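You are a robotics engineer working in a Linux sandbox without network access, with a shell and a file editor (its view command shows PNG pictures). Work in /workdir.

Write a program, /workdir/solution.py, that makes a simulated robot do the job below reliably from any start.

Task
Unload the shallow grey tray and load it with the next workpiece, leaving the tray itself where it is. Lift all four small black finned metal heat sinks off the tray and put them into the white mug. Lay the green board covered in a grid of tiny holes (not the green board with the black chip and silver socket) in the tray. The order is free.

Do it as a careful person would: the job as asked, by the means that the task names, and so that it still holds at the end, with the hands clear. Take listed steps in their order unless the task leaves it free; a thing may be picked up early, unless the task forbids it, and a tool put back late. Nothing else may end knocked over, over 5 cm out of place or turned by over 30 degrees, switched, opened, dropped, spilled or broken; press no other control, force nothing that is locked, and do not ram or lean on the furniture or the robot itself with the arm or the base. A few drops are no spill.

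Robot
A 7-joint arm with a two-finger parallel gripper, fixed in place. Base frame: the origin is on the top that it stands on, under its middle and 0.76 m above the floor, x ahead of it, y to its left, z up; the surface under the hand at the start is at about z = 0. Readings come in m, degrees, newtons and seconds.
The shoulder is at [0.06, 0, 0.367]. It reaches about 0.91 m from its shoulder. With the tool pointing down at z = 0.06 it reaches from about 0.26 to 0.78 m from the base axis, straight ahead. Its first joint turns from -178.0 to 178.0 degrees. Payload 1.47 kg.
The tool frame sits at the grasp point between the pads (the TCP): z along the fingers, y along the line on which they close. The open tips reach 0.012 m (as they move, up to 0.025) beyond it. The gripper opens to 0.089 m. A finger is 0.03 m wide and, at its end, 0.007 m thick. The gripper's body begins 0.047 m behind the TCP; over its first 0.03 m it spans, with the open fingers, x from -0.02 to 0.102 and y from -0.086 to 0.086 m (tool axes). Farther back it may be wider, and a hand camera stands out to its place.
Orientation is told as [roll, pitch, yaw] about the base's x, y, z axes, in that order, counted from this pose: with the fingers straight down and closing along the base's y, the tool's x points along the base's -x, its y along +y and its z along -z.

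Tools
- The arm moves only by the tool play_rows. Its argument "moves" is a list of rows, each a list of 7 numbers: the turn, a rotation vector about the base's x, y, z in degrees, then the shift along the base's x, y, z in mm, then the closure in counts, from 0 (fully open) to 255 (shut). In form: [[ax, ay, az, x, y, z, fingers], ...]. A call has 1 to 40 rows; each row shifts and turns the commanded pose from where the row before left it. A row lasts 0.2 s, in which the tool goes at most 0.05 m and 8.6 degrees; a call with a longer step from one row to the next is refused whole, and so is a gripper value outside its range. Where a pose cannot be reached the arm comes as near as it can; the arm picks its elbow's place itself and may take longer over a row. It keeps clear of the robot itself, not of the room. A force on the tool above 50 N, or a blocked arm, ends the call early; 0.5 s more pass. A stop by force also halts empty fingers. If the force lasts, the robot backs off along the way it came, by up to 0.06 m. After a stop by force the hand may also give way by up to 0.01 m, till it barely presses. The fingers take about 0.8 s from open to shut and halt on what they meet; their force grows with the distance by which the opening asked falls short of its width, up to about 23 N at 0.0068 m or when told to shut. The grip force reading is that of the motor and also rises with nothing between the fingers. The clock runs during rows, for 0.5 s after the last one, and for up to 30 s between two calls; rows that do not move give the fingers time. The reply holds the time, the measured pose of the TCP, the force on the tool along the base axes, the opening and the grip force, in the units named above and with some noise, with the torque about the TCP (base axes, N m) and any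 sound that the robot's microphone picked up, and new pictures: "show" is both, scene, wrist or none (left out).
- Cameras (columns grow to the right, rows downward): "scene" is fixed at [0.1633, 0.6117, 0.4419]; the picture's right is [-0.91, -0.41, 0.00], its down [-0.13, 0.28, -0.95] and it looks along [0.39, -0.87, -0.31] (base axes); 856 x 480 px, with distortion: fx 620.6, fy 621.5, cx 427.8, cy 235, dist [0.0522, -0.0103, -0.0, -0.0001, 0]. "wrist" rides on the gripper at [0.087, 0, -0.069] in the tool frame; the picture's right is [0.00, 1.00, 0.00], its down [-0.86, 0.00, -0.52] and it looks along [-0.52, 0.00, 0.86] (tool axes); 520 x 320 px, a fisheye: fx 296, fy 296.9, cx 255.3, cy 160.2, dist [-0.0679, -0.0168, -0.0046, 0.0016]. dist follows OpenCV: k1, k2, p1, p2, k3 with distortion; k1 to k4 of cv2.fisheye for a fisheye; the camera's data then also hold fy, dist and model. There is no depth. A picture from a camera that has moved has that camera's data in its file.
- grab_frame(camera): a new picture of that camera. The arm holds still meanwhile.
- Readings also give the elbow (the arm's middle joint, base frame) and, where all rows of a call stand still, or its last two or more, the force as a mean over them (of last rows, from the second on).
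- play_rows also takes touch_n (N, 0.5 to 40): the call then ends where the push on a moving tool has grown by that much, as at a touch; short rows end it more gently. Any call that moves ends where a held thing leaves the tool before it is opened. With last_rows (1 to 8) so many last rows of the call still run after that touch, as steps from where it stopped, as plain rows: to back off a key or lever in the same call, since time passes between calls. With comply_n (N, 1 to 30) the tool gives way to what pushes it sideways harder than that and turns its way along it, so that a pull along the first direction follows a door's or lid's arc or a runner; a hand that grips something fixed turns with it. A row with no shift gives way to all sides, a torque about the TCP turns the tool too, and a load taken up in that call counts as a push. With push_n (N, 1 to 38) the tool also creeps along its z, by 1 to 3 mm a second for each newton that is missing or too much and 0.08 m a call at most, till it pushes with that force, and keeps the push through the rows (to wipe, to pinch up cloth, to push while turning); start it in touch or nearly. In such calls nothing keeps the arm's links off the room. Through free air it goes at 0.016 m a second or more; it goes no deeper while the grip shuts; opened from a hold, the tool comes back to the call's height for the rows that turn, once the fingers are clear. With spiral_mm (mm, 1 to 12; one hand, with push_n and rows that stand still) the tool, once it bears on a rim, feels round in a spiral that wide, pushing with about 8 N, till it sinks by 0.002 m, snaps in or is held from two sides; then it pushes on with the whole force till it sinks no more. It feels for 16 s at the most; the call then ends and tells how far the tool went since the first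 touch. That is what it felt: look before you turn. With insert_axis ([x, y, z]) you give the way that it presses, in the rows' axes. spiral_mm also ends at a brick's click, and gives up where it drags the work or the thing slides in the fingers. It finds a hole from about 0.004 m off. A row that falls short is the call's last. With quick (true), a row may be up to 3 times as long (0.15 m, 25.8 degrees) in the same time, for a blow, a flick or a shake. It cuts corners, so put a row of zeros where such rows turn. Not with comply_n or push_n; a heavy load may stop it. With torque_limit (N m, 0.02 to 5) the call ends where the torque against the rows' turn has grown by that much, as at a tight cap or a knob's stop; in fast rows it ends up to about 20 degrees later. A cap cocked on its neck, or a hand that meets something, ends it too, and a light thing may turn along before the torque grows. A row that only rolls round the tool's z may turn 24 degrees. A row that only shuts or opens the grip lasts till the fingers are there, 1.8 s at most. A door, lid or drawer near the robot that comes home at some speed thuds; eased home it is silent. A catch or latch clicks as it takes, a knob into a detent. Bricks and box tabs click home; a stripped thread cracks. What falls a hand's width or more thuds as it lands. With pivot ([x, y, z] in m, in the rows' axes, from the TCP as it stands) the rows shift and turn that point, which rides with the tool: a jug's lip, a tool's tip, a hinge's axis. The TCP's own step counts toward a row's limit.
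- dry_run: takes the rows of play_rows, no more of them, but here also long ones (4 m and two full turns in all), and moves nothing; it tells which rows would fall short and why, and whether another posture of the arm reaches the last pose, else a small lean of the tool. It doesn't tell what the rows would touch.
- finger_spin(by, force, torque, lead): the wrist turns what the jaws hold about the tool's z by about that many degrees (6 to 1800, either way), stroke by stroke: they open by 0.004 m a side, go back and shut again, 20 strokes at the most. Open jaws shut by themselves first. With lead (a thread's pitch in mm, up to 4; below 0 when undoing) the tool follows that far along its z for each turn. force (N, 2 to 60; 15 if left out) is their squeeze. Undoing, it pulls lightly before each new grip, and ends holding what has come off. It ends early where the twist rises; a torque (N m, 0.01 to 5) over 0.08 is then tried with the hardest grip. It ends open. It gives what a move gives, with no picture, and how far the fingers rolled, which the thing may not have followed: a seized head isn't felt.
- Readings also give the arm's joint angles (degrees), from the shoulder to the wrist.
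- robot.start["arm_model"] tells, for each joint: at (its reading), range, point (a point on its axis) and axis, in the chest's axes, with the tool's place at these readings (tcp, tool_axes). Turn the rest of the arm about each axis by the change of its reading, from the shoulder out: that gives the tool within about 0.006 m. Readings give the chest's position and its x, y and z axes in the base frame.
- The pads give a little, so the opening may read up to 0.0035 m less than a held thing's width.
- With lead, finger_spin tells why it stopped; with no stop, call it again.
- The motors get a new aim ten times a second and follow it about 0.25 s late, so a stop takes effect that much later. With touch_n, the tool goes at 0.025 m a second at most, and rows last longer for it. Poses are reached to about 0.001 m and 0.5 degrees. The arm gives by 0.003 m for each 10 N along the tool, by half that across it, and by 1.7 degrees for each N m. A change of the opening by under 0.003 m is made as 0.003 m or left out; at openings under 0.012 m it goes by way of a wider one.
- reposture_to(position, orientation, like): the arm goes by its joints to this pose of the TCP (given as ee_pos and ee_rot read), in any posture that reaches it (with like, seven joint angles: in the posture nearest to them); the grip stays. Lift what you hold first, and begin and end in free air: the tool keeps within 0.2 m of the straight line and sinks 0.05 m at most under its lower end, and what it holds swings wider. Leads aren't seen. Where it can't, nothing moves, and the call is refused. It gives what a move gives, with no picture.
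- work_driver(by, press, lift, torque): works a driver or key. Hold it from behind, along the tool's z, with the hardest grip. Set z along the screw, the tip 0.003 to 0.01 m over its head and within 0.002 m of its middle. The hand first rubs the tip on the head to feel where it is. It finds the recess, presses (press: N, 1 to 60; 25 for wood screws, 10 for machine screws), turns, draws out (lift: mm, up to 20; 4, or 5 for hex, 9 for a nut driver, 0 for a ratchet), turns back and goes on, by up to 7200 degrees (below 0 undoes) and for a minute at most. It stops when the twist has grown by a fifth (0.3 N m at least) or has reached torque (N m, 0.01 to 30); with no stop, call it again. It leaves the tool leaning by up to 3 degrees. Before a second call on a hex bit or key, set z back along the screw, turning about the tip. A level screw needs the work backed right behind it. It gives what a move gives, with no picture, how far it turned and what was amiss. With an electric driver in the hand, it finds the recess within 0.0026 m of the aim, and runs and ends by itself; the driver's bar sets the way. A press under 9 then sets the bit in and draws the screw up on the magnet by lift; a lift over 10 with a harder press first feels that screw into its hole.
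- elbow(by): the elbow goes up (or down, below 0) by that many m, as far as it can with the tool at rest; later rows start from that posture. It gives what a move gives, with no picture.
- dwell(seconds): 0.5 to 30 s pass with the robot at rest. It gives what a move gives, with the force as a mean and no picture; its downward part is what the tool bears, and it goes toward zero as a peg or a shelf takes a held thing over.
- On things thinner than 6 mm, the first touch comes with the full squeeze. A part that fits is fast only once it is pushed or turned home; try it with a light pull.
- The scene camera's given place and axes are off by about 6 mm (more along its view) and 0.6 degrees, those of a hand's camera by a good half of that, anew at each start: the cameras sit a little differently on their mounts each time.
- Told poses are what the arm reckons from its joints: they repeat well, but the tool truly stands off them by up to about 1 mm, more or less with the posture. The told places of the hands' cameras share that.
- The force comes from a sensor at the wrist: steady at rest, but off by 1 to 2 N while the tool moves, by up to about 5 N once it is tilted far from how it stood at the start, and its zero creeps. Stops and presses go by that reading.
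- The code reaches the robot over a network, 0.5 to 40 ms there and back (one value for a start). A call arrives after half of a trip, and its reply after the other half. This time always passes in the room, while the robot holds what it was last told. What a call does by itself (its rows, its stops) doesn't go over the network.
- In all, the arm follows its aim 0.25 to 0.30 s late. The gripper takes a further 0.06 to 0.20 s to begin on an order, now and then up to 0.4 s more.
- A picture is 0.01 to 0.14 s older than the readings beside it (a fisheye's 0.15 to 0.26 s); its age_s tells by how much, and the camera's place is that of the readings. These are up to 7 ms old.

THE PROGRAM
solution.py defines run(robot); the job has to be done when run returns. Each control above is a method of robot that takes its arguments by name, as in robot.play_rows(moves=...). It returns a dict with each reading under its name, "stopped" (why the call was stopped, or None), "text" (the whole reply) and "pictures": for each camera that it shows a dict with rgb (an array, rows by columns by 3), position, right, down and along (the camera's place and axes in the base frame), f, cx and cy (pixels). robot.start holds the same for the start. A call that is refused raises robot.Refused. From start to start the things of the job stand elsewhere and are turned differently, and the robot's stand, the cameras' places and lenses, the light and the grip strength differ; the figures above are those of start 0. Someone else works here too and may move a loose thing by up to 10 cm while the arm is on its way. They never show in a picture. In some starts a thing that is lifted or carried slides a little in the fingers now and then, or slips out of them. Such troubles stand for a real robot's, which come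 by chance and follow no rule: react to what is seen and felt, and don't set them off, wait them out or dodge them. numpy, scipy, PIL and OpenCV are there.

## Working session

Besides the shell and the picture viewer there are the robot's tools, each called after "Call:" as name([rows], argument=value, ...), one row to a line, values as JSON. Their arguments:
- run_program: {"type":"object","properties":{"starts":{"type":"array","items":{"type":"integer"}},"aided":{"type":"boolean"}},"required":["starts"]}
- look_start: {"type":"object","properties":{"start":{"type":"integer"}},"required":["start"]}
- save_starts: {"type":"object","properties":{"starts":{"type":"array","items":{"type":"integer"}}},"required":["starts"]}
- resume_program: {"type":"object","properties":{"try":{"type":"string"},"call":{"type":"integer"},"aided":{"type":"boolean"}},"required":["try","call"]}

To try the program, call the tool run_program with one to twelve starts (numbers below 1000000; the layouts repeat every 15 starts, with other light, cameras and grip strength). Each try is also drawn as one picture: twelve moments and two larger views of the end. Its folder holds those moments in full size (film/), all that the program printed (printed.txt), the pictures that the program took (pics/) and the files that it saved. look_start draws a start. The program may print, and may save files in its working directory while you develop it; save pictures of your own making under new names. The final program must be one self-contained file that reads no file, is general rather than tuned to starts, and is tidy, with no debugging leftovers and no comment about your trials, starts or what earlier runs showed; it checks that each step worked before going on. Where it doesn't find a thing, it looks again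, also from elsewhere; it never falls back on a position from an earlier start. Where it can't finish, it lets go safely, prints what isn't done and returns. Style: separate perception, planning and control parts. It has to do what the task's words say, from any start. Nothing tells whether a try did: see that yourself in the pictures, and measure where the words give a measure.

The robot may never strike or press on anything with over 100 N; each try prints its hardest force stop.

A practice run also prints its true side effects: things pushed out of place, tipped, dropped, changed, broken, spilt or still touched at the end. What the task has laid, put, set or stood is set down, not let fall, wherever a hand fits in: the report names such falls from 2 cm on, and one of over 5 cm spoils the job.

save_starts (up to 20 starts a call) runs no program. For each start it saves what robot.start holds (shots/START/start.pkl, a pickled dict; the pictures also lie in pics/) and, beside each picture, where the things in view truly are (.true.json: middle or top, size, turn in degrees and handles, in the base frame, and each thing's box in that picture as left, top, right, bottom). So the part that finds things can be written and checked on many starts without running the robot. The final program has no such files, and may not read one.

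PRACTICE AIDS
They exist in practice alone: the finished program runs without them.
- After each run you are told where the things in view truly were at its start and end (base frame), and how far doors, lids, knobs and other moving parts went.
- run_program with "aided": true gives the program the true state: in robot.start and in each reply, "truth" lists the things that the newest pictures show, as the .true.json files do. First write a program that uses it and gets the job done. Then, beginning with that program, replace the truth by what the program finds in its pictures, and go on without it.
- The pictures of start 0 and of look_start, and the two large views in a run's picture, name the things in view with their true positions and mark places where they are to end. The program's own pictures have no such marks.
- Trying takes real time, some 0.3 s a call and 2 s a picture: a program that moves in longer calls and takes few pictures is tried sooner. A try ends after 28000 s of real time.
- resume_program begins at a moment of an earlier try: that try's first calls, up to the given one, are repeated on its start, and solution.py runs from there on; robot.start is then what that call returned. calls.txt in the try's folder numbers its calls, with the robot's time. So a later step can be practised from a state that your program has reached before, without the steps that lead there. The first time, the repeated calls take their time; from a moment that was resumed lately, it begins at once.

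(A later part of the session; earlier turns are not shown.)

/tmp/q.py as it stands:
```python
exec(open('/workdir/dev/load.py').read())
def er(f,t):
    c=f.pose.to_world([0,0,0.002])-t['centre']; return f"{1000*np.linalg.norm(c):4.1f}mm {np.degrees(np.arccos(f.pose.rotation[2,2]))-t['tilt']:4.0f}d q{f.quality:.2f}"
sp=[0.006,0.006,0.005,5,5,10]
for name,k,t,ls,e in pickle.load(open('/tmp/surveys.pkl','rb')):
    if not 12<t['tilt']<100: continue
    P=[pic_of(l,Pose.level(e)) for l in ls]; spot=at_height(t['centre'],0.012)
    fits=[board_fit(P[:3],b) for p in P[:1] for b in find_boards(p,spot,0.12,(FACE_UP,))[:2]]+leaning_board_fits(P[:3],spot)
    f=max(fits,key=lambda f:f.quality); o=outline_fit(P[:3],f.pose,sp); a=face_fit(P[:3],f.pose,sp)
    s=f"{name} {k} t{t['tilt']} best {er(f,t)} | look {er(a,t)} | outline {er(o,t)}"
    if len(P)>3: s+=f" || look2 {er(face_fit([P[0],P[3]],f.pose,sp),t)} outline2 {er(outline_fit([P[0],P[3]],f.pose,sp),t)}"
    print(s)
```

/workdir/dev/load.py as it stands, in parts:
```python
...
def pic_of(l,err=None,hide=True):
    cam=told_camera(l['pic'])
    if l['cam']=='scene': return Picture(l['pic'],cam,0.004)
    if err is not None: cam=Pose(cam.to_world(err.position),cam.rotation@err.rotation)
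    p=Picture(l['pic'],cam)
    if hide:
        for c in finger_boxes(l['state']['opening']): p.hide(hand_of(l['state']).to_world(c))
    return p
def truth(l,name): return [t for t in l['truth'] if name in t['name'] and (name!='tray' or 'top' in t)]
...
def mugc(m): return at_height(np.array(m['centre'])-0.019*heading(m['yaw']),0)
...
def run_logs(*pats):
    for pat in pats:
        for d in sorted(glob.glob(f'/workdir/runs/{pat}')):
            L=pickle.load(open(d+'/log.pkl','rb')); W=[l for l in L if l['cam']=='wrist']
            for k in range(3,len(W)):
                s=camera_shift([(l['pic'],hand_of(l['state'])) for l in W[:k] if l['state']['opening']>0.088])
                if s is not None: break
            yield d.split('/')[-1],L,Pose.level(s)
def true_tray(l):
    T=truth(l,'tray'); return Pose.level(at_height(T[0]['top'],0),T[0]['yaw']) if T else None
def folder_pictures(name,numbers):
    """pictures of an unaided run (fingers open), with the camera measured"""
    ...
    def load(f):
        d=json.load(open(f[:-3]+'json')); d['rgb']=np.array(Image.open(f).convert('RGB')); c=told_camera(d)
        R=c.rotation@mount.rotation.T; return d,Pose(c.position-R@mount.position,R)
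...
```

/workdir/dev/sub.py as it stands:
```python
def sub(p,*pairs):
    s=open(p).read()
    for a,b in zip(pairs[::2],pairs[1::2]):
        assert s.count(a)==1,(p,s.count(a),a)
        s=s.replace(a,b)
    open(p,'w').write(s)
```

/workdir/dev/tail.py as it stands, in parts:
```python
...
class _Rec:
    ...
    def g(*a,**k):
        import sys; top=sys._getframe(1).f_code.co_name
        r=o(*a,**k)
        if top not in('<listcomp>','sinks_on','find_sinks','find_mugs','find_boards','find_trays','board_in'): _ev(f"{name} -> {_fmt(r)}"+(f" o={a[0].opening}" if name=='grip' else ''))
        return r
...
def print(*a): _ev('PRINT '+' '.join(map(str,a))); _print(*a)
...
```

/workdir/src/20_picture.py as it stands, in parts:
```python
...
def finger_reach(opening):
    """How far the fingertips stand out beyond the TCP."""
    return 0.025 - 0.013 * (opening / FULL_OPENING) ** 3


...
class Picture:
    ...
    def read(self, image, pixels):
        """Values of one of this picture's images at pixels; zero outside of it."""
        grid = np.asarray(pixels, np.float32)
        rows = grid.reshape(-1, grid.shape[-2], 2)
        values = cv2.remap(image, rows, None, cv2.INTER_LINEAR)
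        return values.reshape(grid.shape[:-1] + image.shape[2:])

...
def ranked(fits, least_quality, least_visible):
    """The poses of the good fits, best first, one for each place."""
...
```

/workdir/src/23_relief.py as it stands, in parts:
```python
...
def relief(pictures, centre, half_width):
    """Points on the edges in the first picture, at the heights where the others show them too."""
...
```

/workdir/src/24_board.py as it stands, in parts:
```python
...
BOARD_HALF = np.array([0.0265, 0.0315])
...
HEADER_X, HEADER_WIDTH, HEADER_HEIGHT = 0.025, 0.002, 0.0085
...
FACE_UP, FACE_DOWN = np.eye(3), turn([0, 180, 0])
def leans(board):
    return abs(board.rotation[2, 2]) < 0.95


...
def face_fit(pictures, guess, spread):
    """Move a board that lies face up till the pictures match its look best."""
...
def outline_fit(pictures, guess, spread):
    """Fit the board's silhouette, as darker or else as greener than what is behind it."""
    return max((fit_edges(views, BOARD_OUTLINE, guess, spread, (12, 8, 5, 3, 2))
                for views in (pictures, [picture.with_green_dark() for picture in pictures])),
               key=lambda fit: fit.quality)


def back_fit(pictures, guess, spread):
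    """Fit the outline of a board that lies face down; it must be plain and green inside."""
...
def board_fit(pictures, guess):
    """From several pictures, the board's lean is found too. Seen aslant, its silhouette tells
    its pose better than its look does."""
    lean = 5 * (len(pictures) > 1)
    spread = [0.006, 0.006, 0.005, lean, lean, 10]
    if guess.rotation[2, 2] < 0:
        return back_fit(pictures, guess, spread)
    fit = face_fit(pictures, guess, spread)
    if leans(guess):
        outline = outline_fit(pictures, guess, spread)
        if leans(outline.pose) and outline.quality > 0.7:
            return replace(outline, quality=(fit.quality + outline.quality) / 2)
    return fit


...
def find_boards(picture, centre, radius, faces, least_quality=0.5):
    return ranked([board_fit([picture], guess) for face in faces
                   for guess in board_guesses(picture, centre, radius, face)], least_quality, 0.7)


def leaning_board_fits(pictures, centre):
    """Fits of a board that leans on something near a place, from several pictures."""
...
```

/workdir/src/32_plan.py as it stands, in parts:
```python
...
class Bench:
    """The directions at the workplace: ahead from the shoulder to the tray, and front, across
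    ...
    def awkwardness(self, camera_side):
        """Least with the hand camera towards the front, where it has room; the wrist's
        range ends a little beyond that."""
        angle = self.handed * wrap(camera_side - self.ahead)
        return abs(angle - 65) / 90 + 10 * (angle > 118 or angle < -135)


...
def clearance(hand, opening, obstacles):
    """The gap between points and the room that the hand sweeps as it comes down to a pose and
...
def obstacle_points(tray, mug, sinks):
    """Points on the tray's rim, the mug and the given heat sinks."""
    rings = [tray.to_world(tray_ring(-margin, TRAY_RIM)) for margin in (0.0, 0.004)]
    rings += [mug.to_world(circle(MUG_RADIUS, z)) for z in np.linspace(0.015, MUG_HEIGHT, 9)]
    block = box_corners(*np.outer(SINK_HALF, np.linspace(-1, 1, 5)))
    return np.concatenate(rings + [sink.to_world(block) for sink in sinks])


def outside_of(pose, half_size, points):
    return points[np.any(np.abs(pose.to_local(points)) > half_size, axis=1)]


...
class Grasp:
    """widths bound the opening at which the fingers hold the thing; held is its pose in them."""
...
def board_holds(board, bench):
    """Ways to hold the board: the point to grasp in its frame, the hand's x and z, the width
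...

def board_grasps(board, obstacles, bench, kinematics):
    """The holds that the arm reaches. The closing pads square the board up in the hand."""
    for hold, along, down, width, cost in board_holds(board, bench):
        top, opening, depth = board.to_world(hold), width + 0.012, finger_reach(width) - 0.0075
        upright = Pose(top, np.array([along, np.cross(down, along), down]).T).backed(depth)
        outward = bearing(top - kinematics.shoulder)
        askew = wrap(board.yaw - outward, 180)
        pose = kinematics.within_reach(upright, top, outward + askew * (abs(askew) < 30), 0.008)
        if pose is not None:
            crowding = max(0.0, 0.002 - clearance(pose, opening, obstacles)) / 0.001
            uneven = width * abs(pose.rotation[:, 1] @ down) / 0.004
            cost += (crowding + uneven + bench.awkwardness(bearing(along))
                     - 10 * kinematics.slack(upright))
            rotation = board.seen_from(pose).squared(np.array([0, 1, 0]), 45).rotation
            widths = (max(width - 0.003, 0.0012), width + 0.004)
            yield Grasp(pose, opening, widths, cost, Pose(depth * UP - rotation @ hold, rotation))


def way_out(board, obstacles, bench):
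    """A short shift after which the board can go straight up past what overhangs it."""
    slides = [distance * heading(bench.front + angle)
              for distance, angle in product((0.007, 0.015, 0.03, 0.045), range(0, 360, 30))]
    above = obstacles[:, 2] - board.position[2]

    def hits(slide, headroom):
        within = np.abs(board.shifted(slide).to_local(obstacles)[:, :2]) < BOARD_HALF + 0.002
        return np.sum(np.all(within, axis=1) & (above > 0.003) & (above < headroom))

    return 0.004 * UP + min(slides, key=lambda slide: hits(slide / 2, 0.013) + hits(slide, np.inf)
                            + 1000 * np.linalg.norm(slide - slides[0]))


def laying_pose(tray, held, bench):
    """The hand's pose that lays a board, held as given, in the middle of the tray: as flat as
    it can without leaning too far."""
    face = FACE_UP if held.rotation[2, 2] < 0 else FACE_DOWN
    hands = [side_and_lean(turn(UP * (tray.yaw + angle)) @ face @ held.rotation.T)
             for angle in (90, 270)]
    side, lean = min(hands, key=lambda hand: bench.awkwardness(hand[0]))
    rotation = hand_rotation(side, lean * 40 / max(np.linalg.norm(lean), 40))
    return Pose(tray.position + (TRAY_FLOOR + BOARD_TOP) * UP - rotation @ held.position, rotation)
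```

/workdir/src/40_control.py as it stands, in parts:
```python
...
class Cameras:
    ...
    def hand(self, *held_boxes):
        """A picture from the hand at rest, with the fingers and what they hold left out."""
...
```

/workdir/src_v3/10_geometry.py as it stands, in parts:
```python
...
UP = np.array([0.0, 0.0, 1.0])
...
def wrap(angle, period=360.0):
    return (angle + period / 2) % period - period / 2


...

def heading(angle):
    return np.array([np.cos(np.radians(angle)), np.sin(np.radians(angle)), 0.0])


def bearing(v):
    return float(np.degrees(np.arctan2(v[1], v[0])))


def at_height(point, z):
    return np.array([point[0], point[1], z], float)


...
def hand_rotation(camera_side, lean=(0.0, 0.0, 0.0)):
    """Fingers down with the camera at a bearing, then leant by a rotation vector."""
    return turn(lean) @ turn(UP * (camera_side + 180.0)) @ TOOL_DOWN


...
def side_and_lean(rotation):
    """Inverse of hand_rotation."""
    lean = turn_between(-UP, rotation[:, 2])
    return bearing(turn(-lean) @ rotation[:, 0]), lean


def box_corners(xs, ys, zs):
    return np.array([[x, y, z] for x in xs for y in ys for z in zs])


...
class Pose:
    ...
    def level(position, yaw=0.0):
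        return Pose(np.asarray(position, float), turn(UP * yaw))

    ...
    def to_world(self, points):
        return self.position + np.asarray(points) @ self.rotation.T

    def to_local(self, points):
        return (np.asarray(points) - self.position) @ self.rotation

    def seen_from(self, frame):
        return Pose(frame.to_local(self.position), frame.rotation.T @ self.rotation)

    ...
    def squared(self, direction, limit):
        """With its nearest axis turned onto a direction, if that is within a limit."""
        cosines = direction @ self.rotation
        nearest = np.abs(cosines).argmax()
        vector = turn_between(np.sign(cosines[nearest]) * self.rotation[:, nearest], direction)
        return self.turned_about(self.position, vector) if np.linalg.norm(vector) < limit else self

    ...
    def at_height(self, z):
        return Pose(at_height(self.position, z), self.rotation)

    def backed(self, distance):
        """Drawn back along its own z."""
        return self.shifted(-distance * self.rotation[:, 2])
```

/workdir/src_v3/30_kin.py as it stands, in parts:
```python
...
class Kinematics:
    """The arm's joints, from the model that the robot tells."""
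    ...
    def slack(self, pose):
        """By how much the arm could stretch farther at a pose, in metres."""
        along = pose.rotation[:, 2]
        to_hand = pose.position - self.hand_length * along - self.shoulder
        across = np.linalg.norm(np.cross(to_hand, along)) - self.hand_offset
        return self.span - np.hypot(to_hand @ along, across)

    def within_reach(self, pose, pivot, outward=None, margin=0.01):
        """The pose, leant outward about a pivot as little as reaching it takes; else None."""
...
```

```bash
cd /workdir && sed -i 's/^    f=max(fits,key=lambda f:f.quality);/    if not fits or P[0].shows(P[0].project(np.array([t["centre"]]*2)))[0]==0 or flat_distance(P[0].camera.position,t["centre"])>0.17: continue\n    f=max(fits,key=lambda f:f.quality);/' /tmp/q.py && python /tmp/q.py 2>&1 | cut -c1-200 | head -50
```

```text
014_start4 48 t39 best  2.1mm    0d q0.84 | look  3.1mm    1d q0.81 | outline  2.1mm    0d q0.86
014_start4 56 t39 best  1.9mm    0d q0.85 | look  2.7mm    2d q0.83 | outline  1.9mm    0d q0.87
014_start4 64 t39 best  2.2mm    0d q0.84 | look  3.5mm    1d q0.81 | outline  2.2mm    0d q0.87
014_start4 72 t39 best  2.0mm    0d q0.84 | look  2.8mm    2d q0.83 | outline  2.0mm    0d q0.86
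014_start4 79 t39 best 66.8mm  -31d q0.56 | look 66.7mm  -31d q0.56 | outline 69.9mm  -28d q0.32
014_start4 91 t39 best  2.1mm    0d q0.82 | look  3.1mm    1d q0.80 | outline  2.1mm    0d q0.83
014_start4 99 t39 best  1.9mm    0d q0.85 | look  2.8mm    1d q0.82 | outline  1.9mm    0d q0.89
014_start4 107 t39 best  2.2mm   -0d q0.84 | look  3.6mm    1d q0.80 | outline  2.2mm   -0d q0.87
014_start4 115 t39 best  2.0mm    1d q0.86 | look  2.8mm    2d q0.83 | outline  2.0mm    0d q0.87
014_start4 123 t39 best  2.3mm    0d q0.83 | look  3.4mm    1d q0.80 | outline  2.3mm    0d q0.86
014_start4 131 t39 best  2.3mm    0d q0.85 | look  3.0mm    2d q0.83 | outline  2.3mm    0d q0.87
014_start4 139 t39 best  2.1mm   -0d q0.80 | look  3.1mm    1d q0.80 | outline  2.1mm   -0d q0.82
014_start4 147 t39 best  2.0mm    0d q0.85 | look  2.9mm    2d q0.82 | outline  2.0mm    0d q0.88
014_start4 155 t39 best  2.1mm    0d q0.84 | look  3.2mm    1d q0.80 | outline  2.1mm    0d q0.88
014_start4 163 t39 best  2.0mm    0d q0.85 | look  2.9mm    1d q0.83 | outline  2.0mm    0d q0.88
017_start90 49 t98 best 126.8mm  -92d q0.42 | look 127.3mm  -92d q0.42 | outline 123.2mm  -85d q0.33
017_start90 53 t98 best 54.8mm  -79d q0.55 | look 54.5mm  -79d q0.55 | outline 56.2mm  -75d q0.28
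017_start90 60 t98 best 56.4mm  -77d q0.53 | look 55.8mm  -76d q0.53 | outline 57.8mm  -74d q0.31
017_start90 68 t98 best 60.7mm  -77d q0.52 | look 59.5mm  -71d q0.52 | outline 63.9mm  -66d q0.30
017_start90 80 t98 best 55.5mm  -84d q0.46 | look 55.3mm  -84d q0.46 | outline 56.8mm  -73d q0.31
017_start90 88 t98 best 94.3mm  -92d q0.49 | look 93.7mm  -92d q0.49 | outline 107.6mm  -93d q0.31
017_start90 97 t98 best 92.9mm  -91d q0.51 | look 92.9mm  -91d q0.51 | outline 89.5mm  -90d q0.33
017_start90 105 t98 best 57.3mm  -81d q0.52 | look 56.6mm  -80d q0.52 | outline 60.1mm  -79d q0.35
017_start90 113 t98 best 56.0mm  -80d q0.55 | look 55.6mm  -80d q0.55 | outline 61.9mm  -79d q0.25
017_start90 122 t98 best 130.4mm  -94d q0.44 | look 130.9mm  -91d q0.45 | outline 126.8mm  -87d q0.31
017_start90 130 t98 best 57.0mm  -78d q0.52 | look 56.6mm  -78d q0.52 | outline 58.7mm  -74d q0.24
017_start90 138 t98 best 83.9mm  -37d q0.62 | look 86.0mm  -37d q0.56 | outline 81.0mm  -36d q0.53
017_start90 150 t98 best 73.2mm  -69d q0.51 | look 73.2mm  -69d q0.51 | outline 79.2mm  -70d q0.51
017_start90 154 t98 best 62.9mm  -86d q0.52 | look 61.5mm  -80d q0.52 | outline 61.2mm  -76d q0.28
017_start90 161 t98 best  6.3mm   -8d q0.80 | look  4.2mm   -4d q0.69 | outline  6.0mm   -8d q0.70
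017_start90 170 t98 best 91.4mm  -96d q0.52 | look 92.9mm  -95d q0.52 | outline 84.1mm  -77d q0.28
017_start90 178 t98 best 78.6mm  -34d q0.51 | look 80.9mm  -34d q0.55 | outline 79.9mm  -35d q0.49
017_start90 186 t98 best  6.1mm   -7d q0.84 | look  4.2mm   -2d q0.73 | outline  5.9mm   -7d q0.79
017_start90 198 t98 best 138.1mm  -87d q0.50 | look 138.9mm  -86d q0.50 | outline 134.4mm  -84d q0.30
017_start90 206 t98 best 55.9mm  -75d q0.52 | look 55.5mm  -74d q0.52 | outline 55.3mm  -69d q0.31
017_start90 214 t98 best 56.8mm  -80d q0.53 | look 56.0mm  -79d q0.54 | outline 60.0mm  -74d q0.29
021_start201 84 t28 best  3.9mm   11d q0.74 | look  7.3mm    8d q0.66 | outline  3.9mm   11d q0.83 || look2  3.8mm    6d q0.74 outline2  2.5mm   -1d q0.78
021_start202 77 t29 best  1.8mm    1d q0.81 | look  1.5mm    4d q0.81 | outline  1.8mm    1d q0.81 || look2  1.2mm    4d q0.80 outline2  2.1mm    2d q0.79
021_start204 40 t40 best  0.8mm    0d q0.87 | look  2.3mm   -1d q0.83 | outline  0.8mm    0d q0.91 || look2  0.9mm   -1d q0.83 outline2  0.7mm    0d q0.89
```

```bash
cd /workdir && cat > /tmp/e.py <<'EOF'
import sys; sys.path.insert(0,'dev')
from sub import sub
sub('src/10_geometry.py',
'''def heading(angle):
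''','''def capped(v, limit):
    return v * limit / max(np.linalg.norm(v), limit)


def heading(angle):
''')
sub('src/24_board.py',
'''    if guess.rotation[2, 2] < 0:
        return back_fit(pictures, guess, spread)
    fit = face_fit(pictures, guess, spread)
    if leans(guess):
        outline = outline_fit(pictures, guess, spread)
        if leans(outline.pose) and outline.quality > 0.7:
            return replace(outline, quality=(fit.quality + outline.quality) / 2)
    return fit
''','''    if guess.to_local(pictures[0].camera.position)[2] < 0:
        return back_fit(pictures, guess, spread)
    fit = face_fit(pictures, guess, spread)
    outlines = [outline_fit(pictures, pose, spread) for pose in (guess, fit.pose) if leans(pose)]
    for outline in sorted(outlines, key=lambda outline: -outline.quality):
        if leans(outline.pose) and outline.quality > 0.7:
            return replace(outline, quality=(fit.quality + outline.quality) / 2)
    return fit
''')
s=open('src/32_plan.py').read()
a=s.index('def board_grasps'); b=s.index('def way_out')
s=s[:a]+'''def digging(hand, opening, board):
    """How far a fingertip would be below the board's face."""
    tips = box_corners([0.0], np.array([-1, 1]) * (opening / 2 + 0.007), [finger_reach(opening)])
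    tips = board.to_local(hand.to_world(tips))
    return np.max(-tips[np.all(np.abs(tips[:, :2]) < BOARD_HALF + 0.001, axis=1), 2], initial=0.0)


def board_grasps(board, obstacles, bench, kinematics):
    """The holds that the arm reaches. The closing pads square the board up in the hand."""
    for hold, along, down, width, cost in board_holds(board, bench):
        top, opening, depth = board.to_world(hold), width + 0.012, finger_reach(width) - 0.0075
        side, lean = side_and_lean(np.array([along, np.cross(down, along), down]).T)
        square = Pose(top, hand_rotation(side, capped(lean, 30))).backed(depth)
        outward = bearing(top - kinematics.shoulder)
        askew = wrap(board.yaw - outward, 180)
        pose = kinematics.within_reach(square, top, outward + askew * (abs(askew) < 30), 0.008)
        if pose is None or pose.rotation[:, 2] @ down < 0.72:
            continue
        crowding = max(0.0, 0.002 - clearance(pose, opening, obstacles)) / 0.001
        uneven = width * abs(pose.rotation[:, 1] @ down) / 0.004
        cost += (crowding + uneven + 1500 * digging(pose, opening, board) + bench.awkwardness(side)
                 - 10 * kinematics.slack(square))
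        rotation = board.seen_from(pose).squared(np.array([0, 1, 0]), 45).rotation
        widths = (0.0012, 0.006) if width == HEADER_WIDTH else (width - 0.003, width + 0.0025)
        yield Grasp(pose, opening, widths, cost, Pose(depth * UP - rotation @ hold, rotation))


'''+s[b:]
open('src/32_plan.py','w').write(s)
sub('src/32_plan.py',
'held.rotation[2, 2] < 0 else','held.rotation[2, 2] < 0.3 else',
'lean * 40 / max(np.linalg.norm(lean), 40))','capped(lean, 40))')
EOF
python /tmp/e.py; python /tmp/p.py 017_start63 015_start45 015_start24 015_start19 016_start60 | cut -c1-150; cat > /tmp/q.py <<'EOF'
exec(open('/workdir/dev/load.py').read())
def plan(name,P,spot,tr,mug,n):
    start=pickle.load(open(f"/workdir/shots/{n%15}/start.pkl",'rb')); K=Kinematics(start); B=Bench(K.shoulder,tr.position,np.array(start['pictures']['scene']['position']))
    fits=[board_fit(P,b) for p in P[:1] for b in find_boards(p,spot,0.12,(FACE_UP,))[:2]]+leaning_board_fits(P,spot); b=ranked(fits,.68,.75)[0].squared(UP,8)
    O=np.r_[obstacle_points(tr,mug,[]),outside_of(b,np.r_[BOARD_HALF+0.006,0.012],relief(P,b.position,0.1))]
    G=sorted(board_grasps(b,O,B,K),key=lambda g:g.cost)
    print(name,b.position,round(np.degrees(np.arccos(b.rotation[2,2]))),[(round(float(g.cost),1),np.round(1000*b.to_local(g.pose.to_world([0,0,0.0175]))[:2]).astype(int).tolist(),'H' if g.opening<.02 else 'E',round(np.linalg.norm(side_and_lean(g.pose.rotation)[1])),round(1000*clearance(g.pose,g.opening,O))) for g in G[:4]])
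for nm,k in (('021_start203',48),('021_start202',76),('021_start202',39),('021_start201',83),('021_start201',54),('021_start204',39),('017_start90',160),('014_start4',47)):
    for name,L,err in run_logs(nm):
        while not(L[k]['tag']=='locate_board' and L[k+1]['tag']=='survey'): k+=1
        plan(name,[pic_of(l,err) for l in L[k:k+3]],at_height(truth(L[k],'perforated')[0]['centre'],0.012),true_tray(L[2]),Pose.level(mugc([m for l in L for m in truth(l,'mug')][0])),int(name.split('start')[1]))
plan('124',folder_pictures('019_start124',[195,198,201]),np.array([0.66,0,0.012]),Pose.level([0.53,-0.01,0],90),Pose.level([0.63,-0.26,0]),124)
EOF
python /tmp/q.py
```

```text
017_start63 [(1.0, [-25, 14], 4), (1.6, [-25, 0], 1), (1.9, [-25, 27], 4), (2.3, [-25, 14], 4), (2.6, [-25, -14], 0), (2.9, [-25, 0], 1)]
015_start45 [(4.4, [-25, 0], -3), (5.5, [-25, 0], -3), (6.5, [-25, 27], -3), (7.6, [-25, 27], -3), (8.8, [-25, -14], -6), (9.6, [25, 0], -3)]
015_start24 [(0.1, [-25, 0], 3), (1.1, [-25, 14], 3), (1.4, [-25, 0], 3), (1.9, [-25, 27], 3), (2.3, [-25, 14], 3), (2.8, [-25, -14], 0)]
015_start19 [(1.5, [-25, 14], 3), (2.4, [-25, 27], 7), (2.7, [-25, 14], 3), (2.9, [-25, 0], 0), (3.5, [-25, 27], 7), (4.0, [-25, 0], 0)]
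016_start60 [(0.4, [-25, -14], 2), (1.5, [-25, -14], 2), (2.9, [-25, 0], -2), (4.0, [-25, 0], -2), (4.7, [-25, 27], -2), (5.6, [-25, -27], -2)]
021_start203 [ 0.866 -0.006  0.015] 0 [(10.7, [-25, 0], 'H', 19, -8), (10.8, [-25, 14], 'H', 17, -8), (11.5, [2, 0], 'E', 28, 0), (11.7, [-25, 0], 'H', 19, -8)]
021_start202 [0.574 0.562 0.018] 30 [(1.4, [-25, 0], 'H', 7, 17), (2.3, [-25, -14], 'H', 7, 9), (2.3, [-25, 14], 'H', 8, 16), (2.8, [-25, 0], 'H', 7, 17)]
021_start202 [0.591 0.554 0.01 ] 11 [(3.1, [25, 0], 'H', 20, 5), (4.0, [25, 14], 'H', 20, 5), (4.5, [25, 27], 'H', 19, 2), (4.6, [25, 0], 'H', 20, 5)]
021_start201 [ 0.624 -0.013  0.018] 39 [(-1.3, [25, 0], 'H', 30, 6), (-0.4, [25, 14], 'H', 30, 5), (-0.4, [25, -14], 'H', 30, 10), (0.1, [25, 0], 'H', 30, 6)]
021_start201 [ 0.904 -0.004  0.017] 9 [(1.1, [-25, 0], 'H', 30, 6), (2.0, [-25, -14], 'H', 30, 7), (2.1, [-25, 14], 'H', 30, 2), (2.4, [-25, 0], 'H', 30, 6)]
021_start204 [0.543 0.524 0.028] 40 [(-0.0, [25, 0], 'H', 30, 27), (0.9, [25, 14], 'H', 30, 24), (0.9, [25, -14], 'H', 30, 21), (1.6, [25, 0], 'H', 30, 27)]
017_start90 [ 0.512 -0.004  0.02 ] 90 [(19.1, [5, 0], 'E', 0, -11), (20.0, [-9, 0], 'E', 0, -11), (20.1, [19, 0], 'E', 0, -11), (20.8, [-22, 0], 'E', 0, -11)]
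014_start4 [ 0.849 -0.013  0.026] 39 [(14.0, [-10, 0], 'E', 30, -1), (16.0, [4, 0], 'E', 35, -4), (20.4, [-23, 0], 'E', 27, -7), (20.5, [18, 1], 'E', 41, -7)]
124 [ 0.67  -0.002  0.031] 51 [(0.0, [25, 0], 'H', 24, 22), (1.0, [25, 14], 'H', 24, 31), (1.0, [25, -14], 'H', 24, 11), (1.5, [25, 0], 'H', 24, 22)]
```

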